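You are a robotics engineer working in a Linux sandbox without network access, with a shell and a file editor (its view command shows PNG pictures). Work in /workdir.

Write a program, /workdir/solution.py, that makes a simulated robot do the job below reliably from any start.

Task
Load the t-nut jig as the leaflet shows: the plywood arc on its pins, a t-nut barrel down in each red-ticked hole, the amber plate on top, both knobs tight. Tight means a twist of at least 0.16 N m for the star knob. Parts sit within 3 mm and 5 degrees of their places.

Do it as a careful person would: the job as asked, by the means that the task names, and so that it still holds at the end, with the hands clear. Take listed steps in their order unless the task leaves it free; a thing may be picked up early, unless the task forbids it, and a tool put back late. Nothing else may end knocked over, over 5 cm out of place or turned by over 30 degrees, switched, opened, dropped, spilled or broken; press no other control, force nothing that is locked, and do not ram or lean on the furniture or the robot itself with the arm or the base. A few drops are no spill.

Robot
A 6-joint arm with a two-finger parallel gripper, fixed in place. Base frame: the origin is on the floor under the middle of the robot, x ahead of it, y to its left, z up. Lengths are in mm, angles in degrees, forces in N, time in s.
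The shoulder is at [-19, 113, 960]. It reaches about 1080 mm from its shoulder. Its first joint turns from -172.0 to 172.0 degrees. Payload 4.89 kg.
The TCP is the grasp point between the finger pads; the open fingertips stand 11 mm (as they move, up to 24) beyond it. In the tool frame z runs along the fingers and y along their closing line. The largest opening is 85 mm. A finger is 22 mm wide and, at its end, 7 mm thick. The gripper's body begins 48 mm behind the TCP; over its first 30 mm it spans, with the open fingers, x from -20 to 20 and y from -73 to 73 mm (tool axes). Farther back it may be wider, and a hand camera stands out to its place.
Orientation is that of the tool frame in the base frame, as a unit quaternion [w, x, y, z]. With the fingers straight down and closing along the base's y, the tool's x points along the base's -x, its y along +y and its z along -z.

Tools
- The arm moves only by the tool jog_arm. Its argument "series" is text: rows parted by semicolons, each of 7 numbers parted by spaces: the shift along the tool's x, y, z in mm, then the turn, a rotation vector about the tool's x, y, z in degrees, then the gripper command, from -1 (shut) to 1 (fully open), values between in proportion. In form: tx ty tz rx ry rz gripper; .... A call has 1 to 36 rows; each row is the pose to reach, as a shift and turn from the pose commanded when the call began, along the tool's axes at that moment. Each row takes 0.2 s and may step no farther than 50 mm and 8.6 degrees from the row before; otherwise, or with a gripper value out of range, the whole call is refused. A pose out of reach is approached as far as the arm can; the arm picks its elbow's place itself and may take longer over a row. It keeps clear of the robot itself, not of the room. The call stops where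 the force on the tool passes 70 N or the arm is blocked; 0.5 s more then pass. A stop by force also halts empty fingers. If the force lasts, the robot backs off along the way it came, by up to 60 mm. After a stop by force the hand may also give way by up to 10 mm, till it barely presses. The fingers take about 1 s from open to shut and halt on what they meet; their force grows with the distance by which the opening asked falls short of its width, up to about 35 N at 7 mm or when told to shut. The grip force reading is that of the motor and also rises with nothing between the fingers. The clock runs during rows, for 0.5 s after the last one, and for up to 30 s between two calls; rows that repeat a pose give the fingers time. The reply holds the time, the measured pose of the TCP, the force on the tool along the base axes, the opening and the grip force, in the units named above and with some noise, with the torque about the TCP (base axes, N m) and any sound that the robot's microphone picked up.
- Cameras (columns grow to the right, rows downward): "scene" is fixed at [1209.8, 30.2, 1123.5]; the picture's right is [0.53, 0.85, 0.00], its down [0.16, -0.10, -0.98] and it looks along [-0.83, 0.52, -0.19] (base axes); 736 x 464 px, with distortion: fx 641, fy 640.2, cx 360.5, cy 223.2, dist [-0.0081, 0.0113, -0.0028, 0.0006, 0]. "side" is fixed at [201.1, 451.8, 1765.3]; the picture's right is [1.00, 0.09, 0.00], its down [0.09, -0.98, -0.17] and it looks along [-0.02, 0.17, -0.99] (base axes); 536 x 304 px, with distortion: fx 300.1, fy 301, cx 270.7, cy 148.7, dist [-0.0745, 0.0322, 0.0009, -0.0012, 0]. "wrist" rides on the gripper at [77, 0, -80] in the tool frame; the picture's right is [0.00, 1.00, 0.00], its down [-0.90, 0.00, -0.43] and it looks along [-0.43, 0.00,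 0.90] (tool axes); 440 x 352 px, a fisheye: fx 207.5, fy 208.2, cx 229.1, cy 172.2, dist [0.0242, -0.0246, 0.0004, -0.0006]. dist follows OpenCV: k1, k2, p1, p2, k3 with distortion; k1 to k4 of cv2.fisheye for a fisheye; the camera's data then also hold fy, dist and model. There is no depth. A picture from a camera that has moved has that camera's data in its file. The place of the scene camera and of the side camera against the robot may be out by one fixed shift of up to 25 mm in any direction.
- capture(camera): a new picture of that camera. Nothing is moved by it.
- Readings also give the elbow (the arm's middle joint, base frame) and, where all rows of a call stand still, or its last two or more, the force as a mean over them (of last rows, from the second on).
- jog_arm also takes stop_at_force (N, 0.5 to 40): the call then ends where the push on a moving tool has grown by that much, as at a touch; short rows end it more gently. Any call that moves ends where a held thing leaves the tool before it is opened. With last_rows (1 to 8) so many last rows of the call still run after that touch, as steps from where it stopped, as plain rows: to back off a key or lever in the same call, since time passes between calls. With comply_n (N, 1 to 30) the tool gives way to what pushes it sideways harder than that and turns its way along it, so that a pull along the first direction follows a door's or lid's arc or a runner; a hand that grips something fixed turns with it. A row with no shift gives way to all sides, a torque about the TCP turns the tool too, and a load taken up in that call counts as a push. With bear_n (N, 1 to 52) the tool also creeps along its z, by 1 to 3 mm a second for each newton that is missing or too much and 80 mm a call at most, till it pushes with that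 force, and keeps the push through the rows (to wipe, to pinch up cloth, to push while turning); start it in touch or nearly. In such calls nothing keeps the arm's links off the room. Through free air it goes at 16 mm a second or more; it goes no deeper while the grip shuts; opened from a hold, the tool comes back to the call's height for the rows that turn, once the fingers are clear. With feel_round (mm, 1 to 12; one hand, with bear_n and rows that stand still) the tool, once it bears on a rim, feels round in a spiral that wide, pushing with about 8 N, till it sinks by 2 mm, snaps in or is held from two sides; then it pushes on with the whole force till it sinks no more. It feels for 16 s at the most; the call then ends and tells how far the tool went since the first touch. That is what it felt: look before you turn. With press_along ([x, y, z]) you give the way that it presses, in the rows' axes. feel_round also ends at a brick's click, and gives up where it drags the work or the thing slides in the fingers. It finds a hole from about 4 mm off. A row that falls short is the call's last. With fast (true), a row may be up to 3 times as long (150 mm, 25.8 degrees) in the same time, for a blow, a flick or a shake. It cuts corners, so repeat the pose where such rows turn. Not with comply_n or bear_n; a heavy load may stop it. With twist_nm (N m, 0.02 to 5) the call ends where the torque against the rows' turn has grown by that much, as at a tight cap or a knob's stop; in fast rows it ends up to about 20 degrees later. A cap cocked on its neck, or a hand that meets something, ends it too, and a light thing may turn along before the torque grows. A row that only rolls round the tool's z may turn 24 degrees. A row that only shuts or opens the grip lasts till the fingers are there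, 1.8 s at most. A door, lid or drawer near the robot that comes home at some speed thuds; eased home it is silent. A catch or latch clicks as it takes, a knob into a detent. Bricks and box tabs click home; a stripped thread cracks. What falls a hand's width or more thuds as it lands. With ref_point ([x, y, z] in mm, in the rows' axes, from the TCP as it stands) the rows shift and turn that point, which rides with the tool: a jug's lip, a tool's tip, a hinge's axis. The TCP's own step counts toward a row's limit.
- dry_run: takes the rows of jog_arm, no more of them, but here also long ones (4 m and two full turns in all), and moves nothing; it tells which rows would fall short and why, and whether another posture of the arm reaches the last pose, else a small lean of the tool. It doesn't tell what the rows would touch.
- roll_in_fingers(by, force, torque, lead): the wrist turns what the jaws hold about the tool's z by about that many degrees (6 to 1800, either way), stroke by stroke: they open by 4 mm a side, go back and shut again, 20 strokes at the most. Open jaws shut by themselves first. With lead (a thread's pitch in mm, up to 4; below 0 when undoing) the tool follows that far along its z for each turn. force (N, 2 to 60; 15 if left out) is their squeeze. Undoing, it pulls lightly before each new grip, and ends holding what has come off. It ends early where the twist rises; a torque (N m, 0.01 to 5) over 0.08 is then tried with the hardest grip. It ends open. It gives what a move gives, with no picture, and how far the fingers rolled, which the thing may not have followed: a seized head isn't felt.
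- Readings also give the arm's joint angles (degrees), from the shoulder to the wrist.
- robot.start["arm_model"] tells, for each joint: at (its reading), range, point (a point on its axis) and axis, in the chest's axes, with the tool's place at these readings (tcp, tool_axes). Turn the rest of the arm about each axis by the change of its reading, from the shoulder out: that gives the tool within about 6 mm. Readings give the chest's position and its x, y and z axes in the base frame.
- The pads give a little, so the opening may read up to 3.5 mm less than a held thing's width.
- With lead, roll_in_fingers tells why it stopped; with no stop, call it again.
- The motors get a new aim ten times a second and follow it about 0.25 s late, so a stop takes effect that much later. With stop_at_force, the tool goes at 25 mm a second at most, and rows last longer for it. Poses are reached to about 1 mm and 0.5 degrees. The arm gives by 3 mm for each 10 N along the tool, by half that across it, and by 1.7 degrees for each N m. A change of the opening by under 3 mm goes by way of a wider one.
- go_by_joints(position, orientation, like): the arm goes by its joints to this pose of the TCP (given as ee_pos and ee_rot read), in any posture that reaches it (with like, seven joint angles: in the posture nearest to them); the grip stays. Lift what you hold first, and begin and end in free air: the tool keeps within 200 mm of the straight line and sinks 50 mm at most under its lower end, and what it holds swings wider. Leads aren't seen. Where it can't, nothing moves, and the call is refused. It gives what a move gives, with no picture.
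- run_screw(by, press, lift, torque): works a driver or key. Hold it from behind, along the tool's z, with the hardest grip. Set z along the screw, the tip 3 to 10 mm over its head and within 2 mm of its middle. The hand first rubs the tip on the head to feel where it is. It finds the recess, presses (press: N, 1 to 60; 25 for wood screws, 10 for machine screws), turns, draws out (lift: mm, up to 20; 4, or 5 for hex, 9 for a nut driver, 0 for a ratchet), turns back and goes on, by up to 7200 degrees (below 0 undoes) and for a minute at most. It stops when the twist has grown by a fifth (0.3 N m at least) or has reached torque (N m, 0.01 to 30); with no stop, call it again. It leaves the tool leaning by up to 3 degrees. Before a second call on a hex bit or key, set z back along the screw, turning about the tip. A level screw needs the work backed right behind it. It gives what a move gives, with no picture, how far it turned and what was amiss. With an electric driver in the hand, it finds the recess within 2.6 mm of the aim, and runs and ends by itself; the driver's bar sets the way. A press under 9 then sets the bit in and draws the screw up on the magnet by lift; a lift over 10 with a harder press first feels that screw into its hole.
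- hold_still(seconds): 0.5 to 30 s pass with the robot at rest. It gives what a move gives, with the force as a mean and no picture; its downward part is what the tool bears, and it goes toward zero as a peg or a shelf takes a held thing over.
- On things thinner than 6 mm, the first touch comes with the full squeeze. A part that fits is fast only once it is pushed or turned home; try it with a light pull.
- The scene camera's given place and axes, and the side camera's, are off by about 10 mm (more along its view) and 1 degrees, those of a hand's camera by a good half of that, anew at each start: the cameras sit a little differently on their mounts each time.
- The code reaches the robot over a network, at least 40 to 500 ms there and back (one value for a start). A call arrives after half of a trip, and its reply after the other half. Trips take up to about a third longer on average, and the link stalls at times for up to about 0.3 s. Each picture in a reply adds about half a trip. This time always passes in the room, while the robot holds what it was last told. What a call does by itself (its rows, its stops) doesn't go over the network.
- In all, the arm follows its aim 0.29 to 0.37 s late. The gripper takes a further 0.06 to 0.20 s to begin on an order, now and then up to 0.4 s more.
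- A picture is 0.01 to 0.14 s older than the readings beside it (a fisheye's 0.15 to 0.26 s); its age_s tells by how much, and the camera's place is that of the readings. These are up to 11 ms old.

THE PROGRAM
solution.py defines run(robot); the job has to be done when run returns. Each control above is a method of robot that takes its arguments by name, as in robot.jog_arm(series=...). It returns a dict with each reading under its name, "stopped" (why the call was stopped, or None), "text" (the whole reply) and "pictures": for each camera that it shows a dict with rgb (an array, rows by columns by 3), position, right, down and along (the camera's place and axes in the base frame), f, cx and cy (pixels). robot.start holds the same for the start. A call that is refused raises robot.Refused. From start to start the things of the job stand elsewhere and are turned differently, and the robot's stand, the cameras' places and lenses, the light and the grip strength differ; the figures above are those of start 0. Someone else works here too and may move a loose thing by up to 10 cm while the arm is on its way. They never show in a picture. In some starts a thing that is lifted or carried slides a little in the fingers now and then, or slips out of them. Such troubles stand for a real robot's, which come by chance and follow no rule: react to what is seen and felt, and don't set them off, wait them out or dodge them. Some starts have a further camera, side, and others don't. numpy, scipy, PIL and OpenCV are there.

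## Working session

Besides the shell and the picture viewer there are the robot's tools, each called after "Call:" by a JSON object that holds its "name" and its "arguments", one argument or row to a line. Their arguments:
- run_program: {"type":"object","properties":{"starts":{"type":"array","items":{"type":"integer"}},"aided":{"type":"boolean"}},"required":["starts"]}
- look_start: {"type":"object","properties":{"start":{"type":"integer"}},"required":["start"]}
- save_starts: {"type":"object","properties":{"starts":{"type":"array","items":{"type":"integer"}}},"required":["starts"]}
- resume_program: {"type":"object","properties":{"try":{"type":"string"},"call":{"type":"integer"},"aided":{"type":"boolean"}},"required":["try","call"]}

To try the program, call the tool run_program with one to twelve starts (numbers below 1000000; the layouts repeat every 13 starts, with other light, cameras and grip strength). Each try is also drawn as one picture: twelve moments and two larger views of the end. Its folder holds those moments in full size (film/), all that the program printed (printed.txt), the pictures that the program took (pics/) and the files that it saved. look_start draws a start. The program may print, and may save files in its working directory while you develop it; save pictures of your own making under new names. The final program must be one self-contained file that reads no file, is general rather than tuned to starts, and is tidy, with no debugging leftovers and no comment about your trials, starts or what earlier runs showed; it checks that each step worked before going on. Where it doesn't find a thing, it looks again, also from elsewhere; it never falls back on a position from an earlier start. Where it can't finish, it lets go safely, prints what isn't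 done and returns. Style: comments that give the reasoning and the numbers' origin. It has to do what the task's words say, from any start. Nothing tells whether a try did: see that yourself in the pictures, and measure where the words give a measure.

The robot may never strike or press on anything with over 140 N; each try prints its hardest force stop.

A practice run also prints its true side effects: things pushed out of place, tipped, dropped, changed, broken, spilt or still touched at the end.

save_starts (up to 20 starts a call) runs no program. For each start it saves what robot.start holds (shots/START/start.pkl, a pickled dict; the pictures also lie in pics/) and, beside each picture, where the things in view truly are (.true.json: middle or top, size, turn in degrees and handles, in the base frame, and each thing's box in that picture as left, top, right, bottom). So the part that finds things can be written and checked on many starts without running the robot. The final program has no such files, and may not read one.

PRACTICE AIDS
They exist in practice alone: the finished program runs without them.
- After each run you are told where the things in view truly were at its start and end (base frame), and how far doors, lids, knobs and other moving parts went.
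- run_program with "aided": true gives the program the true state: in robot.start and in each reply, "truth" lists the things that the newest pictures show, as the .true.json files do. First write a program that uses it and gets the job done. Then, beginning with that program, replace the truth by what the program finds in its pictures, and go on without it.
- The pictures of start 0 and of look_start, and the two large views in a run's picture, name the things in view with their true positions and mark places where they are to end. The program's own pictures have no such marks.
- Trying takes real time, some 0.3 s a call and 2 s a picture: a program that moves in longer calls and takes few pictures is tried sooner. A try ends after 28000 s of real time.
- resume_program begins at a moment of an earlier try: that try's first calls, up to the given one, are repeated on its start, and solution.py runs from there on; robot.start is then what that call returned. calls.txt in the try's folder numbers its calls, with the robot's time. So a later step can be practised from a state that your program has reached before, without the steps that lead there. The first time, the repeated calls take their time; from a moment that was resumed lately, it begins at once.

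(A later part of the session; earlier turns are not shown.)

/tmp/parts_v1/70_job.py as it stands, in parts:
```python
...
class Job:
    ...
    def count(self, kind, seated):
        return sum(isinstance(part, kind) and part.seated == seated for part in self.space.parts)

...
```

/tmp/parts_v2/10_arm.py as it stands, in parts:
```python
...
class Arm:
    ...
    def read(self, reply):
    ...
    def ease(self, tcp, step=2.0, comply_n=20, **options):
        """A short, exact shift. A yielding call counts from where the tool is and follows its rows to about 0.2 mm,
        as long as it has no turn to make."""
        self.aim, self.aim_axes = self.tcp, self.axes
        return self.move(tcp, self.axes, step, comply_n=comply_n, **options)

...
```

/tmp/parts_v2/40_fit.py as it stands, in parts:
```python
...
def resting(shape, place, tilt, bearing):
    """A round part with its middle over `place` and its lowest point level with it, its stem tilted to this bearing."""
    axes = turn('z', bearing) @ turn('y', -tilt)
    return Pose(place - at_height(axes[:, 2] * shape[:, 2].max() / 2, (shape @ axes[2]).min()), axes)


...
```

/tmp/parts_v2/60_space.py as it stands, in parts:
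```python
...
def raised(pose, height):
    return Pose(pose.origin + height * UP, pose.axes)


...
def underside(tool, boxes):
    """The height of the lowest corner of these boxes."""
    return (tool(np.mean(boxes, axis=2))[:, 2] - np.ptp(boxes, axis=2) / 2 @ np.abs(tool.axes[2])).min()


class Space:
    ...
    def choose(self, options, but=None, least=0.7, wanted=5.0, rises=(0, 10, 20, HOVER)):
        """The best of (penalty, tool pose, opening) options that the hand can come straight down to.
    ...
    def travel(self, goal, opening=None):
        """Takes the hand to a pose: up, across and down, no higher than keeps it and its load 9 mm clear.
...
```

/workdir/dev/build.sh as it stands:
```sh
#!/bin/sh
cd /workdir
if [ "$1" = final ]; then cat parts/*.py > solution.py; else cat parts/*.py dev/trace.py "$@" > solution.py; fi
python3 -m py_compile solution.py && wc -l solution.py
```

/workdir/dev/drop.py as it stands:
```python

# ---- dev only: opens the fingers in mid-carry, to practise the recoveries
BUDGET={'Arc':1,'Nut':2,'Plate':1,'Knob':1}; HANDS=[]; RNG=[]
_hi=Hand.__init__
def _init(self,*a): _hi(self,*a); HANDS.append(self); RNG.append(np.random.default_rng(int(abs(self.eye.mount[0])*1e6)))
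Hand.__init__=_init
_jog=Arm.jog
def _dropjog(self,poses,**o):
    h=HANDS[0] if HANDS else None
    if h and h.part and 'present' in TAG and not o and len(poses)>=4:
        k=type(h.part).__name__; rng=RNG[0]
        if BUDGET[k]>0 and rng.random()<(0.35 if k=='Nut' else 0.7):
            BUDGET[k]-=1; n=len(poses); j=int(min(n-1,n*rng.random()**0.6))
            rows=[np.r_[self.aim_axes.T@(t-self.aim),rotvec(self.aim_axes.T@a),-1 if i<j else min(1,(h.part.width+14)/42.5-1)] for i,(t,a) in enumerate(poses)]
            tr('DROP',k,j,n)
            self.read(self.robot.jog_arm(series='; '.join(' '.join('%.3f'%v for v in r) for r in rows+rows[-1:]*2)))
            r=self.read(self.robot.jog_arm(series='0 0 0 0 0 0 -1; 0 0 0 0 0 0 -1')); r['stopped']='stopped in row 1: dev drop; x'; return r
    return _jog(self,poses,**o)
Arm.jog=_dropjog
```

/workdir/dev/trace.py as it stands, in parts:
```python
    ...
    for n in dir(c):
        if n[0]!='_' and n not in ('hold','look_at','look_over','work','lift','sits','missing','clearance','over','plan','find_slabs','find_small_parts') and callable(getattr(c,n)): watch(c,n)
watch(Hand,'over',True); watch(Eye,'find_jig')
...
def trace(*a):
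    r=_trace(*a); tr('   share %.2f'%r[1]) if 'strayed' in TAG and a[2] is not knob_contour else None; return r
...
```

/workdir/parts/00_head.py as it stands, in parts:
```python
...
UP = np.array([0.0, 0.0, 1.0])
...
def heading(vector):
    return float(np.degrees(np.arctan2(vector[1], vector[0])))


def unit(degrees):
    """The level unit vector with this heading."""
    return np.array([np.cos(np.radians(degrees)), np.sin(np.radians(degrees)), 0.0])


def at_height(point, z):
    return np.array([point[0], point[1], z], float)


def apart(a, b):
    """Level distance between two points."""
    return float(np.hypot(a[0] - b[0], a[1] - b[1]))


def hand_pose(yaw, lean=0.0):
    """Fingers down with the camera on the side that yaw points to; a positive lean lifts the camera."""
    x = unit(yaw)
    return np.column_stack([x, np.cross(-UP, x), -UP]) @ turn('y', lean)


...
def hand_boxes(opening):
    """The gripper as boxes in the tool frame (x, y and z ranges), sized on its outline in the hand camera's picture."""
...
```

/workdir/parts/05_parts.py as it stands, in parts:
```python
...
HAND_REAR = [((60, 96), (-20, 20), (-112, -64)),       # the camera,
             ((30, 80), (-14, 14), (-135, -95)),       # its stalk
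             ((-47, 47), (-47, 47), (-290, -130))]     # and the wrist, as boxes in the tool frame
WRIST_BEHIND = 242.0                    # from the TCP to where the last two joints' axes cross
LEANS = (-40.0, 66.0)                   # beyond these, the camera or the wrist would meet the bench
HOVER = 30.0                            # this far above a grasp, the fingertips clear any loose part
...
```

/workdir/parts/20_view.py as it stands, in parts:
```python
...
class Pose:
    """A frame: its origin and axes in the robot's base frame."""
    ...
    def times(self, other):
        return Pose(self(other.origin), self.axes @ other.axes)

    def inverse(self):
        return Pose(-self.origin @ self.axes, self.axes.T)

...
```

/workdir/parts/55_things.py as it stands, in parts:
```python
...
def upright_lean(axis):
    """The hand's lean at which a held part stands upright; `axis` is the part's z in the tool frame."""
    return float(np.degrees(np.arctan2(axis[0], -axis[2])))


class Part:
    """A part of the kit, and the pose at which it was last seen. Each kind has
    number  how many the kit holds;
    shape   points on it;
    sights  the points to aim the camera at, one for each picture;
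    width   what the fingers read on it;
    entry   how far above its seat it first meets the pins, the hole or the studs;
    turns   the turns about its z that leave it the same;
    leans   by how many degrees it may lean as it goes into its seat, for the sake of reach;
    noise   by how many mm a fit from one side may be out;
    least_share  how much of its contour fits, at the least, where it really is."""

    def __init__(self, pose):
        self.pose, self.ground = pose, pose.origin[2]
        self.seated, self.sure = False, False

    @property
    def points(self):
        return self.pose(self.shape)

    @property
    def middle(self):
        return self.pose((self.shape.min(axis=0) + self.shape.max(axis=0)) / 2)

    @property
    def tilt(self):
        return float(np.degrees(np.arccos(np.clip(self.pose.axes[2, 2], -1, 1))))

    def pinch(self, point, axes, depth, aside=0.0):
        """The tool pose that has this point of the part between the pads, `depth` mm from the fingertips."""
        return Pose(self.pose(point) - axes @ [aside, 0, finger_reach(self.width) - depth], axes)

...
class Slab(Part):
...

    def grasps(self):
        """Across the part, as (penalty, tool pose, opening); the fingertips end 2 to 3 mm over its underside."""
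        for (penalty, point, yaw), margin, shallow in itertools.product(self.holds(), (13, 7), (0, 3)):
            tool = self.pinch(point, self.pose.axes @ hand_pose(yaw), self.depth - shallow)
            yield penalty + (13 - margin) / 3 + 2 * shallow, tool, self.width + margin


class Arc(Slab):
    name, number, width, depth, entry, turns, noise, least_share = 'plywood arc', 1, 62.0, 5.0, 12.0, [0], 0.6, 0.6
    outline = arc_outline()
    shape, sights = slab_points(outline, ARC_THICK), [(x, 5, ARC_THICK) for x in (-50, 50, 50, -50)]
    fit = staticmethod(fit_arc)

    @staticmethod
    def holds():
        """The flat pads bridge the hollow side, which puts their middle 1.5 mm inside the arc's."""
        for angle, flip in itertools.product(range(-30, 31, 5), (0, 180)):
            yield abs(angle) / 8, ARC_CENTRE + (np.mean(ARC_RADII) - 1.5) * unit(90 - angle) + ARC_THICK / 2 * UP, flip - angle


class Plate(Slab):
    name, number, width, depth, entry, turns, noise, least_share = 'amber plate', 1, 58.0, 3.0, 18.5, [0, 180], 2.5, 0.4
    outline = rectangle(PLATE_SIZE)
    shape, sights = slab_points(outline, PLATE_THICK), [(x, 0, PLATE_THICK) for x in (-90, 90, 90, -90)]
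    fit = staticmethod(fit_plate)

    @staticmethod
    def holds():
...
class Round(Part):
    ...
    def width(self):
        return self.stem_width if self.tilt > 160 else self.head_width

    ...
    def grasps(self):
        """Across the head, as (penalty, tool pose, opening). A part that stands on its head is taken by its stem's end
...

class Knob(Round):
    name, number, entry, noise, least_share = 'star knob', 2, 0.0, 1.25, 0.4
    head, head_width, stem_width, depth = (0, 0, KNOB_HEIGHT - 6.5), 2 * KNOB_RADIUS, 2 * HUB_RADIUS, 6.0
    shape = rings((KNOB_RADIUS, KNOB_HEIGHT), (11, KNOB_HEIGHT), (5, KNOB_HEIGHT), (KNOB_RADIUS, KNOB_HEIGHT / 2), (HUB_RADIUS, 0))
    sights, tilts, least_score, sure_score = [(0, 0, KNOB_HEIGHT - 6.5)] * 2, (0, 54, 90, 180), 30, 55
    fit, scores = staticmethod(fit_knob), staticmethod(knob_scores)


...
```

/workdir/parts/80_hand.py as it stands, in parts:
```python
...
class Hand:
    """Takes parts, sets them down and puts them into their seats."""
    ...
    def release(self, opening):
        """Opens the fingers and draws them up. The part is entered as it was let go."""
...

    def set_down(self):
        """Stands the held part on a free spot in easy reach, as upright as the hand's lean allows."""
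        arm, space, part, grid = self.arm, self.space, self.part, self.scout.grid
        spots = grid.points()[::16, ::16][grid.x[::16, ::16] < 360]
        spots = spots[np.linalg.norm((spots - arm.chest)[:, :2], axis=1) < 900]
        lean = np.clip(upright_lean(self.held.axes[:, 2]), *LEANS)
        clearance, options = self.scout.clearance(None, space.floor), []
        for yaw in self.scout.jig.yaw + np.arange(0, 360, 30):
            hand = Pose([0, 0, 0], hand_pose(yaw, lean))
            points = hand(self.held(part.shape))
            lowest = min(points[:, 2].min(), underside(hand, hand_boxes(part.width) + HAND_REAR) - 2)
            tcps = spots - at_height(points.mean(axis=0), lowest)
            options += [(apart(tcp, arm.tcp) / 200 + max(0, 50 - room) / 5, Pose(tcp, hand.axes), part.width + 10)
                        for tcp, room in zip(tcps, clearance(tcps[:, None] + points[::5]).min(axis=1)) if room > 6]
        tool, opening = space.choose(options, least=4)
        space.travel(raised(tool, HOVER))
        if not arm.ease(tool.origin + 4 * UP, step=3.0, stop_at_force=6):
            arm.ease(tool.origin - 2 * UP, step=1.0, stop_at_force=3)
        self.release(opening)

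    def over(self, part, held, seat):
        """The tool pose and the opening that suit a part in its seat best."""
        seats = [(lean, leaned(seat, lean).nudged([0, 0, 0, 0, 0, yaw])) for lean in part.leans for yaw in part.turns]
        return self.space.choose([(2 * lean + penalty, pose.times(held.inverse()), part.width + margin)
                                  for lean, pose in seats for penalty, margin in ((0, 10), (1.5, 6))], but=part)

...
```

```bash
cd /workdir && python3 - <<'E'
import re
def sub(f,a,b):
    s=open(f).read(); assert s.count(a)==1,(f,a,s.count(a)); open(f,'w').write(s.replace(a,b))
sub('parts/05_parts.py',"""             ((30, 80), (-14, 14), (-135, -95)),       # its stalk
""","""             ((30, 80), (-14, 14), (-135, -95)),       # its stalk,
             ((-57, 57), (-50, 50), (-150, -76)),      # the gripper's housing
""")
s=open('parts/55_things.py').read()
a=s.index('    def grasps(self):\n        """Across the head'); b=s.index('class Knob(Round)')
s=s[:a]+'''    def grasps(self):
        """As (penalty, tool pose, opening). A leaning hand reaches farther, and a change of lean rights a part; either
        way the part must then be set down and taken again."""
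        holds = self.stem_holds() if self.tilt > 160 else self.head_holds()
        for (penalty, tool), margin in itertools.product(holds, (12, 7, 4)):
            yield penalty + (12 - margin) / 3, tool, self.width + margin

    def head_holds(self):
        """Across the head, from a lean that leaves room for the change that rights the part."""
        axis = self.pose.axes[:, 2]
        yaws = heading(axis) + np.array([0, 180]) if self.tilt > 8 else range(0, 360, 15)
        for yaw, lean in itertools.product(yaws, range(-40, 41, 10)):
            axes = hand_pose(yaw, lean)
            needed = upright_lean(axes.T @ axis)
            penalty = 7 * (abs(needed) > 8) + (abs(needed) + abs(lean)) / 20 + abs(needed - np.clip(needed, *LEANS)) / 3
            for aside, shallow in itertools.product((0, -4, 4), (0, 2)):
                yield penalty + abs(aside) / 2 + 2 * shallow, self.pinch(self.head, axes, self.depth - shallow, aside)

    def stem_holds(self):
        """A part that stands on its head is taken by the last 6 mm of its stem, which are clear of a nut's prongs, with
        the pads' lower corner. From a lean of 60 degrees or more, the hand can then stand it on its rim."""
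        for yaw, lean in itertools.product(range(0, 360, 15), (65, 60, 30, 0)):
            tool = self.pinch((0, 0, 6), hand_pose(yaw, lean), 0.0, -11.0 * np.sign(lean))
            yield (65 - lean) / 3, Pose(tool.origin + unit(yaw), tool.axes)


'''+s[b:]
open('parts/55_things.py','w').write(s)
s=open('parts/80_hand.py').read()
a=s.index('    def set_down(self):'); b=s.index('    def over(self')
s=s[:a]+'''    def landing_lean(self):
        """The lean that brings the held part nearest to upright while it still meets the bench 2 mm before the hand.
        A part that is let go any higher swings down between the opening pads."""
        points, boxes = self.held(self.part.shape), hand_boxes(self.part.width) + HAND_REAR
        for lean in np.linspace(np.clip(upright_lean(self.held.axes[:, 2]), *LEANS), 0, 30):
            hand = Pose([0, 0, 0], hand_pose(0, lean))
            if hand(points)[:, 2].min() < underside(hand, boxes) - 2:
                break
        return lean

    def set_down(self):
        """Stands the held part on a free spot in easy reach, as upright as the hand's lean allows."""
        arm, space, part, grid = self.arm, self.space, self.part, self.scout.grid
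        spots = grid.points()[::16, ::16][grid.x[::16, ::16] < 360]
        spots = spots[np.linalg.norm((spots - arm.chest)[:, :2], axis=1) < 900]
        lean, clearance, options = self.landing_lean(), self.scout.clearance(None, space.floor), []
        for yaw in self.scout.jig.yaw + np.arange(0, 360, 30):
            hand = Pose([0, 0, 0], hand_pose(yaw, lean))
            points = hand(self.held(part.shape))
            lowest = min(points[:, 2].min(), underside(hand, hand_boxes(part.width)) - 2)
            tcps = spots - at_height(points.mean(axis=0), lowest)
            options += [(apart(tcp, arm.tcp) / 200 + max(0, 50 - room) / 5, Pose(tcp, hand.axes), part.span + 10)
                        for tcp, room in zip(tcps, clearance(tcps[:, None] + points[::5]).min(axis=1)) if room > 6]
        tool, opening = space.choose(options, least=4, wanted=8)
        space.travel(raised(tool, HOVER))
        if not arm.ease(tool.origin + 4 * UP, step=3.0, stop_at_force=6):
            arm.ease(tool.origin - 2 * UP, step=1.0, stop_at_force=3)
        self.release(opening)

'''+s[b:]
s=s.replace('least=4, wanted=8','least=4')
open('parts/80_hand.py','w').write(s)
t=open('parts/55_things.py').read()
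t=t.replace("    width   what the fingers read on it;\n","    span    what the fingers read across it;\n")
t=t.replace("""    @property
    def tilt(self):""","""    @property
    def width(self):
        \"\"\"What the fingers read on it, where they take it as it lies.\"\"\"
        return self.span

    @property
    def tilt(self):""")
t=t.replace("name, number, width, depth","name, number, span, depth").replace("head_width","span")
open('parts/55_things.py','w').write(t)
t=open('parts/70_scout.py').read().replace("head_width","span"); open('parts/70_scout.py','w').write(t)
E
grep -n "head_width" parts/* dev/*.py; sed -i "s/'clearance','over'/'clearance','landing_lean','over'/" dev/trace.py
cat > /tmp/g.py <<'E'
exec(open('/workdir/dev/base.py').read())
for K in (Nut,Knob):
  for tilt in (180,)+tuple(K.tilts[1:-1]):
    p=K(resting(K.shape,np.array([500,400,740.]),tilt,0)); seen=set()
    for pen,tool,op in sorted(p.grasps(),key=lambda o:o[0]):
        G=round(np.degrees(np.arctan2(tool.axes[2,0],-tool.axes[2,2]))); dirn=round(heading(tool.axes[:,1])/180) if tilt<160 else 0
        if (G,dirn) in seen or len(seen)>7: continue
        room=4*(underside(tool,hand_boxes(op)+HAND_REAR)-740)-3
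        if room<0.7: continue
        seen.add((G,dirn))
        h=Hand.__new__(Hand); h.part=p; h.held=tool.inverse().times(p.pose); L=h.landing_lean()
        th=np.degrees(np.arccos((hand_pose(0,L)@h.held.axes)[2,2]))
        print(K.name,tilt,'pen %.1f'%pen,'G',G,'under %.1f'%(underside(tool,hand_boxes(op)+HAND_REAR)-740),'L %.1f'%L,'tilt at release %.0f'%th)
E
python3 /tmp/g.py
```

```text
t-nut 180 pen 0.0 G 65 under 9.4 L -22.1 tilt at release 93
t-nut 180 pen 1.7 G 60 under 9.4 L -23.4 tilt at release 97
t-nut 180 pen 11.7 G 30 under 9.4 L -30.3 tilt at release 120
t-nut 180 pen 21.7 G 0 under 9.4 L -40.0 tilt at release 140
t-nut 63 pen 10.1 G -10 under 4.7 L 53.0 tilt at release 0
t-nut 63 pen 10.2 G -30 under 1.5 L 33.0 tilt at release 0
t-nut 63 pen 10.2 G -20 under 3.0 L 43.0 tilt at release 0
t-nut 63 pen 10.2 G 0 under 6.5 L 63.0 tilt at release 0
t-nut 63 pen 10.2 G 30 under 1.5 L -33.0 tilt at release 0
t-nut 63 pen 11.2 G 20 under 3.0 L -40.0 tilt at release 3
t-nut 63 pen 12.1 G -40 under 2.9 L 23.0 tilt at release 0
t-nut 63 pen 12.1 G 40 under 2.9 L -23.0 tilt at release 0
star knob 180 pen 0.0 G 65 under 20.2 L -34.5 tilt at release 81
star knob 180 pen 1.7 G 60 under 20.3 L -37.2 tilt at release 83
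star knob 180 pen 11.7 G 30 under 20.5 L -40.0 tilt at release 110
star knob 180 pen 21.7 G 0 under 20.6 L -40.0 tilt at release 140
star knob 54 pen 9.7 G -40 under 7.5 L 14.0 tilt at release nan
star knob 54 pen 9.7 G -30 under 8.6 L 24.0 tilt at release nan
star knob 54 pen 9.7 G -20 under 10.0 L 34.0 tilt at release 0
star knob 54 pen 9.7 G -10 under 11.7 L 44.0 tilt at release 0
star knob 54 pen 9.7 G 0 under 13.5 L 54.0 tilt at release 0
star knob 54 pen 9.7 G 20 under 10.0 L -34.0 tilt at release 0
star knob 54 pen 9.7 G 30 under 8.6 L -24.0 tilt at release nan
star knob 54 pen 9.7 G 40 under 7.5 L -14.0 tilt at release nan
star knob 90 pen 11.5 G -40 under 7.0 L 50.0 tilt at release nan
star knob 90 pen 11.5 G -30 under 8.1 L 60.0 tilt at release 0
star knob 90 pen 12.8 G -20 under 9.6 L 66.0 tilt at release 4
star knob 90 pen 14.8 G 40 under 7.0 L -40.0 tilt at release 10
star knob 90 pen 16.2 G -10 under 11.2 L 66.0 tilt at release 14
star knob 90 pen 18.2 G 30 under 8.1 L -40.0 tilt at release 20
star knob 90 pen 19.5 G 0 under 13.1 L 66.0 tilt at release 24
star knob 90 pen 21.5 G 20 under 9.6 L -40.0 tilt at release 30/tmp/g.py:12: RuntimeWarning: invalid value encountered in arccos
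  th=np.degrees(np.arccos((hand_pose(0,L)@h.held.axes)[2,2]))
```

```bash
cd /workdir && sh dev/build.sh dev/drop.py
```

```text
1813 solution.py
```

Call:
{"name": "run_program", "arguments": {
  "starts": [27,14,15,16,17,18,19,20],
  "aided": true
}}

```text
start 27: the program ran to its end; ended at 2533 s after 1445 calls; force stops 0; side effects: none; picture: runs/016_start27/film.png
truly, at the start (base frame, mm): drilled plywood arc middle [481.0, 458.0, 747.0], turned -40.0 degrees; long t-nut middle [680.0, 585.0, 748.0], turned -34.0 degrees; long t-nut middle [423.0, 564.0, 748.0], turned 107.0 degrees; long t-nut middle [512.0, 505.0, 748.0], turned 95.0 degrees; long t-nut middle [471.0, 422.0, 747.0], turned -76.0 degrees; long t-nut middle [517.0, 335.0, 748.0], turned 84.0 degrees; long t-nut middle [467.0, 546.0, 748.0], turned 170.0 degrees; amber pressure plate middle [737.0, 196.0, 745.0], turned -30.0 degrees; star knob middle [950.0, 244.0, 753.0], turned 24.0 degrees; star knob middle [961.0, 345.0, 753.0], turned -137.0 degrees
truly, at the end (base frame, mm): drilled plywood arc middle [717.0, 434.0, 765.0], turned -45.0 degrees; long t-nut middle [741.0, 393.0, 774.0], turned -123.0 degrees; long t-nut middle [677.0, 458.0, 774.0], turned 78.0 degrees; long t-nut middle [724.0, 441.0, 774.0], turned 82.0 degrees; long t-nut middle [655.0, 460.0, 780.0], turned -108.0 degrees; long t-nut middle [742.0, 459.0, 774.0], turned -177.0 degrees; long t-nut middle [686.0, 482.0, 774.0], turned -175.0 degrees; amber pressure plate middle [737.0, 196.0, 745.0], turned -30.0 degrees; star knob middle [950.0, 244.0, 753.0], turned 24.0 degrees; star knob middle [961.0, 345.0, 753.0], turned -137.0 degrees; t-nut board middle [568.0,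 617.0, 749.0], turned -45.0 degrees; leaflet middle [798.0, 657.0, 873.0], turned -48.0 degrees
Looking again: dev drop.
Looking again: the arm fell short of its aim.
Looking again: the held thing left the tool.
Looking again: dev drop.
Looking again: dev drop.
Looking again: the fingers find no room at the t-nut.
Looking again: the fingers find no room at the t-nut.
Looking again: the fingers find no room at the t-nut.
Looking again: the t-nut is not where it was measured.
Looking again: the t-nut is not where it was measured.
Looking again: the fingers did not close on the t-nut.
Looking again: the t-nut is not where it was measured.
Looking again: the fingers find no room at the t-nut.
Not finished: the t-nut could not be loaded. Still to be loaded: 1 x t-nut, 1 x amber plate, 2 x star knob.
real 3072 sim 2533 pics 413

start 14: the program ran to its end; ended at 3186 s after 1714 calls; force stops 0; side effects: none; picture: runs/016_start14/film.png
truly, at the start (base frame, mm): drilled plywood arc middle [481.0, 458.0, 747.0], turned -40.0 degrees; long t-nut middle [680.0, 585.0, 748.0], turned -34.0 degrees; long t-nut middle [423.0, 564.0, 748.0], turned 107.0 degrees; long t-nut middle [512.0, 505.0, 748.0], turned 95.0 degrees; long t-nut middle [471.0, 422.0, 747.0], turned -76.0 degrees; long t-nut middle [517.0, 335.0, 748.0], turned 84.0 degrees; long t-nut middle [467.0, 546.0, 748.0], turned 170.0 degrees; amber pressure plate middle [737.0, 196.0, 745.0], turned -30.0 degrees; star knob middle [950.0, 244.0, 753.0], turned 24.0 degrees; star knob middle [961.0, 345.0, 753.0], turned -137.0 degrees; black spacer middle [948.0, 57.0, 765.0], turned -45.0 degrees
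truly, at the end (base frame, mm): drilled plywood arc middle [717.0, 434.0, 765.0], turned -45.0 degrees; long t-nut middle [724.0, 440.0, 774.0], turned -48.0 degrees; long t-nut middle [676.0, 457.0, 774.0], turned 110.0 degrees; long t-nut middle [686.0, 481.0, 774.0], turned 111.0 degrees; long t-nut middle [742.0, 458.0, 774.0], turned -110.0 degrees; long t-nut middle [741.0, 393.0, 774.0], turned 175.0 degrees; long t-nut middle [656.0, 497.0, 780.0], turned -138.0 degrees; amber pressure plate middle [737.0, 196.0, 745.0], turned -30.0 degrees; star knob middle [950.0, 244.0, 753.0], turned 24.0 degrees; star knob middle [961.0, 345.0, 753.0], turned -137.0 degrees; t-nut board middle [568.0, 617.0, 749.0], turned -45.0 degrees; leaflet middle [798.0, 657.0, 873.0], turned -48.0 degrees
Looking again: dev drop.
Looking again: the plywood arc has slid in the fingers.
Looking again: the fingers met something beside the plywood arc.
Looking again: dev drop.
Looking again: dev drop.
Looking again: the fingers did not close on the t-nut.
Looking again: the fingers met something beside the t-nut.
Looking again: the fingers find no room at the t-nut.
Looking again: the fingers find no room at the t-nut.
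Looking again: the fingers find no room at the t-nut.
Looking again: the fingers find no room at the t-nut.
Looking again: the fingers find no room at the t-nut.
Looking again: the fingers find no room at the t-nut.
Looking again: the fingers find no room at the t-nut.
Looking again: the fingers find no room at the t-nut.
Not finished: the t-nut could not be loaded. Still to be loaded: 1 x t-nut, 1 x amber plate, 2 x star knob.
real 3676 sim 3186 pics 510

start 15: the program ran to its end; ended at 3087 s after 1402 calls; force stops 0; side effects: none; picture: runs/016_start15/film.png
truly, at the start (base frame, mm): drilled plywood arc middle [128.0, 680.0, 747.0], turned 1.0 degrees; long t-nut middle [341.0, 636.0, 748.0], turned -61.0 degrees; long t-nut middle [15.0, 844.0, 748.0], turned -176.0 degrees; long t-nut middle [180.0, 578.0, 748.0], turned -98.0 degrees; long t-nut middle [316.0, 564.0, 748.0], turned 176.0 degrees; long t-nut middle [247.0, 886.0, 748.0], turned 160.0 degrees; long t-nut middle [352.0, 720.0, 748.0], turned 42.0 degrees; amber pressure plate middle [562.0, 628.0, 745.0], turned 4.0 degrees; star knob middle [571.0, 843.0, 753.0], turned -9.0 degrees; star knob middle [615.0, 771.0, 753.0], turned 103.0 degrees
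truly, at the end (base frame, mm): drilled plywood arc middle [350.0, 814.0, 765.0], turned 0.0 degrees; long t-nut middle [294.0, 825.0, 774.0], turned -17.0 degrees; long t-nut middle [395.0, 802.0, 774.0], turned 85.0 degrees; long t-nut middle [350.0, 849.0, 774.0], turned 74.0 degrees; long t-nut middle [304.0, 802.0, 774.0], turned -169.0 degrees; long t-nut middle [406.0, 826.0, 774.0], turned -152.0 degrees; long t-nut middle [350.0, 823.0, 774.0], turned 42.0 degrees; amber pressure plate middle [350.0, 823.0, 786.0], turned 0.0 degrees; star knob middle [571.0, 843.0, 753.0], turned -9.0 degrees; star knob middle [364.0, 767.0, 771.0], turned 144.0 degrees; t-nut board middle [115.0, 838.0, 749.0], turned 0.0 degrees; leaflet middle [436.0, 1056.0, 873.0], turned -3.0 degrees
Looking again: dev drop.
Looking again: the plywood arc has slid in the fingers.
Looking again: dev drop.
Looking again: dev drop.
Looking again: the fingers met something beside the t-nut.
Looking again: dev drop.
Looking again: the fingers did not close on the star knob.
Looking again: the fingers did not close on the star knob.
Looking again: the fingers did not close on the star knob.
Looking again: the fingers did not close on the star knob.
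Looking again: the fingers did not close on the star knob.
Looking again: the fingers did not close on the star knob.
Looking again: the fingers did not close on the star knob.
Not finished: the star knob could not be loaded. Still to be loaded: 2 x star knob.
real 3456 sim 3087 pics 395

start 16: the program ran to its end; ended at 3221 s after 1543 calls; force stops 0; side effects: none; picture: runs/016_start16/film.png
truly, at the start (base frame, mm): drilled plywood arc middle [648.0, 226.0, 747.0], turned -95.0 degrees; long t-nut middle [724.0, 225.0, 748.0], turned -151.0 degrees; long t-nut middle [576.0, 162.0, 748.0], turned -12.0 degrees; long t-nut middle [982.0, 316.0, 748.0], turned 12.0 degrees; long t-nut middle [598.0, 75.0, 748.0], turned -39.0 degrees; long t-nut middle [836.0, 385.0, 748.0], turned 14.0 degrees; long t-nut middle [682.0, 140.0, 748.0], turned -37.0 degrees; amber pressure plate middle [687.0, -155.0, 745.0], turned -66.0 degrees; star knob middle [888.0, -185.0, 753.0], turned -1.0 degrees; star knob middle [830.0, -237.0, 753.0], turned 140.0 degrees
truly, at the end (base frame, mm): drilled plywood arc middle [814.0, 50.0, 765.0], turned -90.0 degrees; long t-nut middle [802.0, 5.0, 774.0], turned 53.0 degrees; long t-nut middle [801.0, 96.0, 774.0], turned -26.0 degrees; long t-nut middle [824.0, 50.0, 774.0], turned -4.0 degrees; long t-nut middle [825.0, 106.0, 774.0], turned -37.0 degrees; long t-nut middle [825.0, -5.0, 774.0], turned 38.0 degrees; long t-nut middle [849.0, 50.0, 774.0], turned 33.0 degrees; amber pressure plate middle [709.0, 43.0, 745.0], turned 85.0 degrees; star knob middle [888.0, -185.0, 753.0], turned -1.0 degrees; star knob middle [830.0, -237.0, 753.0], turned 140.0 degrees; t-nut board middle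 [838.0, 285.0, 749.0], turned -90.0 degrees; leaflet middle [1069.0, 58.0, 873.0], turned -98.0 degrees
Looking again: dev drop.
Looking again: dev drop.
Looking again: dev drop.
Looking again: the t-nut is not where it was measured.
Looking again: the held thing left the tool.
Looking again: the t-nut is not where it was measured.
Looking again: dev drop.
Looking again: the amber plate is not where it was measured.
Looking again: the amber plate is not where it was measured.
Looking again: the amber plate is not where it was measured.
Looking again: the fingers met something beside the amber plate.
Looking again: the fingers met something beside the amber plate.
Looking again: no amber plate was found.
Looking again: no amber plate was found.
Not finished: the amber plate could not be loaded. Still to be loaded: 1 x amber plate, 2 x star knob.
real 3556 sim 3221 pics 439

start 17: the program ran to its end; ended at 3516 s after 1483 calls; force stops 0; side effects: none; picture: runs/016_start17/film.png
truly, at the start (base frame, mm): drilled plywood arc middle [645.0, -332.0, 747.0], turned -139.0 degrees; long t-nut middle [730.0, -448.0, 747.0], turned -97.0 degrees; long t-nut middle [600.0, -248.0, 748.0], turned 156.0 degrees; long t-nut middle [479.0, -361.0, 748.0], turned -30.0 degrees; long t-nut middle [851.0, -287.0, 748.0], turned -77.0 degrees; long t-nut middle [801.0, -274.0, 748.0], turned 117.0 degrees; long t-nut middle [707.0, -541.0, 748.0], turned 29.0 degrees; amber pressure plate middle [344.0, -593.0, 745.0], turned -163.0 degrees; star knob middle [475.0, -736.0, 753.0], turned 144.0 degrees; star knob middle [386.0, -779.0, 753.0], turned -13.0 degrees; black spacer middle [234.0, -771.0, 765.0], turned -135.0 degrees; end bushing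 middle [268.0, -805.0, 767.0], turned -135.0 degrees; middle bushing middle [302.0, -839.0, 770.0], turned -135.0 degrees; left peg board middle [285.0, -822.0, 760.0], turned -135.0 degrees; purple pen blank middle [336.0, -873.0, 784.0], turned -135.0 degrees
truly, at the end (base frame, mm): drilled plywood arc middle [611.0, -540.0, 765.0], turned -135.0 degrees; long t-nut middle [580.0, -587.0, 774.0], turned -96.0 degrees; long t-nut middle [636.0, -565.0, 774.0], turned -49.0 degrees; long t-nut middle [618.0, -547.0, 774.0], turned -108.0 degrees; long t-nut middle [635.0, -499.0, 774.0], turned 86.0 degrees; long t-nut middle [658.0, -508.0, 774.0], turned 28.0 degrees; amber pressure plate middle [617.0, -547.0, 786.0], turned -135.0 degrees; star knob middle [535.0, -629.0, 805.0], turned 147.0 degrees; star knob middle [699.0, -464.0, 805.0], turned 3.0 degrees; t-nut board middle [794.0, -391.0, 749.0], turned -135.0 degrees; leaflet middle [769.0, -764.0, 873.0], turned -125.0 degrees
Looking again: dev drop.
Looking again: dev drop.
Looking again: dev drop.
Looking again: the held thing left the tool.
Looking again: the fingers met something beside the t-nut.
Looking again: dev drop.
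Looking again: the amber plate is not where it was measured.
Looking again: the amber plate is not where it was measured.
Looking again: dev drop.
Looking again: the fingers did not close on the star knob.
Looking again: the fingers did not close on the star knob.
real 3843 sim 3516 pics 413

start 18: the program ran to its end; ended at 2322 s after 1182 calls; force stops 0; side effects: none; picture: runs/016_start18/film.png
truly, at the start (base frame, mm): drilled plywood arc middle [598.0, -584.0, 747.0], turned 169.0 degrees; long t-nut middle [506.0, -683.0, 748.0], turned 164.0 degrees; long t-nut middle [574.0, -531.0, 748.0], turned 167.0 degrees; long t-nut middle [721.0, -688.0, 748.0], turned 95.0 degrees; long t-nut middle [554.0, -708.0, 748.0], turned 106.0 degrees; long t-nut middle [687.0, -638.0, 748.0], turned 162.0 degrees; long t-nut middle [418.0, -574.0, 748.0], turned 34.0 degrees; amber pressure plate middle [189.0, -593.0, 745.0], turned 1.0 degrees; star knob middle [79.0, -785.0, 753.0], turned -13.0 degrees; star knob middle [378.0, -653.0, 753.0], turned -146.0 degrees; purple pen blank middle [-30.0, -805.0, 784.0], turned 180.0 degrees; middle bushing middle [-30.0, -757.0, 770.0], turned 180.0 degrees; end bushing middle [-30.0, -709.0, 767.0], turned 180.0 degrees; yellow pen blank middle [-330.0, -805.0, 780.0], turned 180.0 degrees; left peg board middle [-30.0, -733.0, 760.0], turned 180.0 degrees; black spacer middle [-30.0, -661.0, 765.0], turned 180.0 degrees
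truly, at the end (base frame, mm): drilled plywood arc middle [400.0, -764.0, 765.0], turned 180.0 degrees; long t-nut middle [400.0, -773.0, 774.0], turned -163.0 degrees; long t-nut middle [455.0, -775.0, 774.0], turned 152.0 degrees; long t-nut middle [354.0, -752.0, 774.0], turned 95.0 degrees; long t-nut middle [400.0, -799.0, 774.0], turned 16.0 degrees; long t-nut middle [420.0, -732.0, 765.0], turned 141.0 degrees; long t-nut middle [445.0, -753.0, 774.0], turned 35.0 degrees; amber pressure plate middle [189.0, -593.0, 745.0], turned 1.0 degrees; star knob middle [79.0, -785.0, 753.0], turned -13.0 degrees; star knob middle [310.0, -640.0, 757.0], turned -112.0 degrees; t-nut board middle [635.0, -788.0, 749.0], turned 180.0 degrees; leaflet middle [268.0, -996.0, 873.0], turned 178.0 degrees
Looking again: dev drop.
Looking again: the t-nut is not where it was measured.
Looking again: dev drop.
Looking again: the fingers find no room at the t-nut.
Looking again: the fingers find no room at the t-nut.
Looking again: the fingers find no room at the t-nut.
Looking again: the fingers find no room at the t-nut.
Looking again: the fingers find no room at the t-nut.
Looking again: the fingers find no room at the t-nut.
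Looking again: the fingers find no room at the t-nut.
Looking again: the fingers find no room at the t-nut.
Not finished: the t-nut could not be loaded. Still to be loaded: 1 x t-nut, 1 x amber plate, 2 x star knob.
real 2972 sim 2322 pics 350

start 19: the program ran to its end; ended at 1917 s after 894 calls; force stops 0; side effects: none; picture: runs/016_start19/film.png
truly, at the start (base frame, mm): drilled plywood arc middle [232.0, 613.0, 747.0], turned 2.0 degrees; long t-nut middle [340.0, 525.0, 748.0], turned 139.0 degrees; long t-nut middle [315.0, 850.0, 748.0], turned -44.0 degrees; long t-nut middle [15.0, 716.0, 748.0], turned -146.0 degrees; long t-nut middle [454.0, 657.0, 748.0], turned 161.0 degrees; long t-nut middle [137.0, 664.0, 748.0], turned 176.0 degrees; long t-nut middle [219.0, 556.0, 748.0], turned 17.0 degrees; amber pressure plate middle [555.0, 590.0, 745.0], turned 1.0 degrees; star knob middle [549.0, 789.0, 753.0], turned -81.0 degrees; star knob middle [454.0, 870.0, 753.0], turned -95.0 degrees
truly, at the end (base frame, mm): drilled plywood arc middle [350.0, 764.0, 765.0], turned 0.0 degrees; long t-nut middle [304.0, 752.0, 774.0], turned 153.0 degrees; long t-nut middle [350.0, 799.0, 774.0], turned -43.0 degrees; long t-nut middle [295.0, 775.0, 774.0], turned -130.0 degrees; long t-nut middle [350.0, 774.0, 774.0], turned 162.0 degrees; long t-nut middle [406.0, 775.0, 774.0], turned -63.0 degrees; long t-nut middle [396.0, 751.0, 774.0], turned -9.0 degrees; amber pressure plate middle [350.0, 773.0, 786.0], turned 0.0 degrees; star knob middle [466.0, 773.0, 805.0], turned -132.0 degrees; star knob middle [234.0, 773.0, 805.0], turned -75.0 degrees; t-nut board middle [115.0, 788.0, 749.0], turned 0.0 degrees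; leaflet middle [399.0, 1059.0, 873.0], turned -6.0 degrees
Looking again: dev drop.
Looking again: the t-nut is not where it was measured.
Looking again: dev drop.
Looking again: the held thing left the tool.
Looking again: dev drop.
real 2144 sim 1917 pics 246

start 20: the program ran to its end; ended at 2210 s after 1368 calls; force stops 0; side effects: none; picture: runs/016_start20/film.png
truly, at the start (base frame, mm): drilled plywood arc middle [128.0, 599.0, 747.0], turned -13.0 degrees; long t-nut middle [-88.0, 884.0, 748.0], turned 17.0 degrees; long t-nut middle [134.0, 846.0, 748.0], turned -88.0 degrees; long t-nut middle [-142.0, 699.0, 748.0], turned 132.0 degrees; long t-nut middle [213.0, 874.0, 748.0], turned 40.0 degrees; long t-nut middle [97.0, 666.0, 748.0], turned -140.0 degrees; long t-nut middle [345.0, 687.0, 748.0], turned -137.0 degrees; amber pressure plate middle [451.0, 648.0, 745.0], turned 179.0 degrees; star knob middle [439.0, 838.0, 753.0], turned -29.0 degrees; star knob middle [502.0, 770.0, 753.0], turned 122.0 degrees
truly, at the end (base frame, mm): drilled plywood arc middle [200.0, 764.0, 765.0], turned 0.0 degrees; long t-nut middle [205.0, 635.0, 747.0], turned -22.0 degrees; long t-nut middle [141.0, 626.0, 747.0], turned -24.0 degrees; long t-nut middle [145.0, 776.0, 774.0], turned 132.0 degrees; long t-nut middle [213.0, 874.0, 748.0], turned 40.0 degrees; long t-nut middle [155.0, 753.0, 774.0], turned -153.0 degrees; long t-nut middle [212.0, 772.0, 780.0], turned -130.0 degrees; amber pressure plate middle [452.0, 648.0, 745.0], turned 179.0 degrees; star knob middle [439.0, 838.0, 753.0], turned -29.0 degrees; star knob middle [502.0, 770.0, 753.0], turned 122.0 degrees; t-nut board middle [-35.0, 788.0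, 749.0], turned 0.0 degrees; leaflet middle [217.0, 1012.0, 873.0], turned 0.0 degrees
Looking again: the t-nut is not where it was measured.
Looking again: dev drop.
Looking again: the t-nut is not where it was measured.
Looking again: the t-nut does not go into its seat.
Looking again: dev drop.
Looking again: the t-nut does not go into its seat.
Looking again: the t-nut does not go into its seat.
Looking again: the t-nut does not go into its seat.
Looking again: the t-nut has slid in the fingers.
Not finished: the t-nut could not be loaded. Still to be loaded: 4 x t-nut, 1 x amber plate, 2 x star knob.
real 2988 sim 2210 pics 329
```

```bash
cd /workdir && cat > dev/brief.sh <<'E'
#!/bin/sh
# brief.sh run : the trace without moves and routine lines
grep -v "^ *#" runs/$1/trace.txt | grep -v "share\|> confirm\|> release\|> measure\|< measure\|find_again\|> present\|< present\|< over\|> insert\|< insert\|> overview\|> fetch\|> put\|< put\|> free\|TEXT\|locate True Knob.*/0 s[5-9].*tilt 0\|<! put\|<! fetch" | sed 's/^ *//; s/ rv\[[^]]*\]//g; s/  */ /g' | cut -c1-${2:-170}
E
chmod +x dev/brief.sh; dev/brief.sh 016_start20 | awk '/DROP/{f=1} f' | grep -v "strayed\|locate True Plate\|CAND knobs" | head -70
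```

```text
DROP Nut 4 5
<! present dev drop
<! insert dev drop
> take_stock 
CAND nuts (214,876)0.36 (-89,886)0.35 (135,846)0.33 (334,651)0.44 (84,773)0.34 (313,768)0.30 (-17,986)0.16 (627,850)0.15 (297,833)0.15 (181,692)0.15 (118,833)0.14 (100,68
< locate True Nut@[213.41 873.64 747.72]/0 s55.16 yaw 0.4 TRUE [213.0, 874.0, 748.0] yaw 40.0 tilt 0 1s
< locate True Nut@[-87.5 883.69 747.43]/0 s50.92 yaw -0.9 TRUE [-88.0, 884.0, 748.0] yaw 17.0 tilt 0 1s
< locate True Nut@[134.57 845.53 747.75]/0 s54.76 yaw -0.1 TRUE [134.0, 846.0, 748.0] yaw -88.0 tilt 0 1s
< locate True Nut@[330.09 655.8 765.07]/61 s22.66 yaw -87.1 TRUE [205.0, 769.0, 780.0] yaw -160.0 tilt 64 5s
< locate True Nut@[329.98 649.47 753.76]/60 s18.45 yaw -1.4 TRUE [205.0, 769.0, 780.0] yaw -160.0 tilt 64 9s
< take_stock True 169s
> grasp Nut@[329.98 649.47 753.76]/60 s18.45 P([323.94 649.62 776.55]) 34.00
<! confirm the t-nut is not where it was measured
<! grasp the t-nut is not where it was measured
> take_stock 
CAND nuts (-89,886)0.36 (214,876)0.36 (135,846)0.30 (334,653)0.45 (84,774)0.34 (313,768)0.29 (182,690)0.18 (663,885)0.17 (161,690)0.15 (291,833)0.15 (139,689)0.15 (312,83
< locate True Nut@[-87.46 883.74 747.61]/0 s54.04 yaw -0.8 TRUE [-88.0, 884.0, 748.0] yaw 17.0 tilt 0 1s
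< locate True Nut@[213.22 873.75 747.91]/0 s53.12 yaw 0.1 TRUE [213.0, 874.0, 748.0] yaw 40.0 tilt 0 1s
< locate True Nut@[134.7 845.87 747.29]/0 s53.57 yaw 0.7 TRUE [134.0, 846.0, 748.0] yaw -88.0 tilt 0 1s
< locate True Nut@[ 90.79 771.36 758.16]/67 s20.85 yaw 136.9 TRUE [145.0, 775.0, 774.0] yaw 133.0 tilt 0 2s
< locate True Nut@[ 92.26 762.81 771.1 ]/56 s18.79 yaw 36.2 TRUE [145.0, 775.0, 774.0] yaw 133.0 tilt 0 5s
< take_stock True 211s
> grasp Nut@[134.7 845.87 747.29]/0 s53.57 P([134.66 845.87 773.65]) 34.00
<! insert the t-nut does not go into its seat
> set_down 
< release Nut@[212.48 622.98 747.29]/0 s53.57 2s
> take_stock 
CAND nuts (-87,886)0.35 (214,875)0.34 (212,623)0.32 (335,654)0.42 (84,774)0.34 (313,768)0.30 (138,833)0.17 (212,690)0.16 (-17,986)0.16 (661,883)0.15 (628,850)0.15 (240,83
< locate True Nut@[-87.39 883.64 747.6 ]/0 s54.21 yaw -1.2 TRUE [-88.0, 884.0, 748.0] yaw 17.0 tilt 0 1s
< locate True Nut@[213.49 873.9 747.98]/0 s53.33 yaw -0.5 TRUE [213.0, 874.0, 748.0] yaw 40.0 tilt 0 2s
< locate True Nut@[212.28 621.77 747.91]/0 s55.67 yaw -0.4 TRUE [212.0, 622.0, 748.0] yaw -104.0 tilt 0 1s
< locate True Nut@[ 89.53 770.21 757.34]/67 s21.63 yaw 124.0 TRUE [145.0, 775.0, 774.0] yaw 133.0 tilt 0 2s
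< locate True Nut@[ 92.57 765.17 759.4 ]/69 s15.38 yaw -50.2 TRUE [145.0, 775.0, 774.0] yaw 133.0 tilt 0 10s
< take_stock True 156s
> grasp Nut@[212.28 621.77 747.91]/0 s55.67 P([212.24 621.77 774.27]) 34.00
< fetch None 21s
DROP Nut 2 4
<! present dev drop
<! insert dev drop
> take_stock 
CAND nuts (-87,886)0.36 (214,876)0.35 (334,663)0.47 (84,774)0.35 (193,716)0.32 (195,885)0.15 (305,690)0.14 (315,833)0.14 (232,833)0.14 (-15,981)0.13 (284,689)0.13 (214,68
< locate True Nut@[-87.42 883.71 747.45]/0 s51.80 yaw -0.0 TRUE [-88.0, 884.0, 748.0] yaw 17.0 tilt 0 1s
< locate True Nut@[213.45 873.81 747.61]/0 s54.96 yaw 0.2 TRUE [213.0, 874.0, 748.0] yaw 40.0 tilt 0 1s
< locate True Nut@[328.84 656.88 767.9 ]/65 s26.57 yaw -88.2 TRUE [193.0, 715.0, 765.0] yaw -106.0 tilt 63 3s
< locate True Nut@[330.01 649.19 753.21]/60 s16.59 yaw 0.4 TRUE [193.0, 715.0, 765.0] yaw -106.0 tilt 63 10s
< locate True Nut@[ 90.99 780.17 767.54]/56 s20.33 yaw 109.2 TRUE [145.0, 775.0, 774.0] yaw 133.0 tilt 0 2s
< locate True Nut@[ 91.62 776.58 767.62]/73 s15.00 yaw 131.4 TRUE [145.0, 775.0, 774.0] yaw 133.0 tilt 0 7s
< take_stock True 205s
> grasp Nut@[-87.42 883.71 747.45]/0 s51.80 P([-87.46 883.71 773.8 ]) 34.00
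<! insert the t-nut does not go into its seat
> set_down 
< release Nut@[212.73 622.75 747.35]/0 s51.80 3s
> take_stock 
CAND nuts (214,875)0.33 (214,624)0.31 (334,654)0.52 (84,774)0.34 (193,714)0.32 (181,692)0.17 (199,890)0.15 (-17,984)0.14 (215,690)0.14 (101,689)0.14 (625,850)0.14 (160,69
< locate True Nut@[213.55 873.89 747.46]/0 s53.70 yaw -0.0 TRUE [213.0, 874.0, 748.0] yaw 40.0 tilt 0 1s
< locate True Nut@[213.12 622.77 747.71]/0 s50.60 yaw -0.6 TRUE [213.0, 623.0, 748.0] yaw -14.0 tilt 0 1s
< locate True Nut@[ 89.5 770.24 757.22]/66 s22.94 yaw 123.3 TRUE [145.0, 775.0, 774.0] yaw 133.0 tilt 0 5s
< locate True Nut@[ 91.45 764.92 759.04]/67 s15.41 yaw -48.3 TRUE [145.0, 775.0, 774.0] yaw 133.0 tilt 0 7s
< locate True Nut@[192.71 715.47 764.74]/64 s30.21 yaw -35.5 TRUE [193.0, 715.0, 765.0] yaw -106.0 tilt 63 3s
< locate True Nut@[193.17 715.63 764.75]/58 s27.01 yaw -33.3 TRUE [193.0, 715.0, 765.0] yaw -106.0 tilt 63 5s
< take_stock True 186s
> grasp Nut@[193.17 715.63 764.75]/58 s27.01 P([188.22 718.88 787.75]) 29.00
> set_down 
< release Nut@[140.02 622.88 747.8 ]/0 s27.01 2s
< locate True Nut@[141.38 622.66 747.78]/0 s55.37 yaw -1.0 TRUE [141.0, 623.0, 748.0] yaw -55.0 tilt 0 1s
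> grasp Nut@[141.38 622.66 747.78]/0 s55.37 P([141.34 622.66 774.14]) 34.00
< fetch None 49s
<! insert the t-nut does not go into its seat
> set_down 
< release Nut@[140.81 622.7 746.58]/0 s55.37 3s
```

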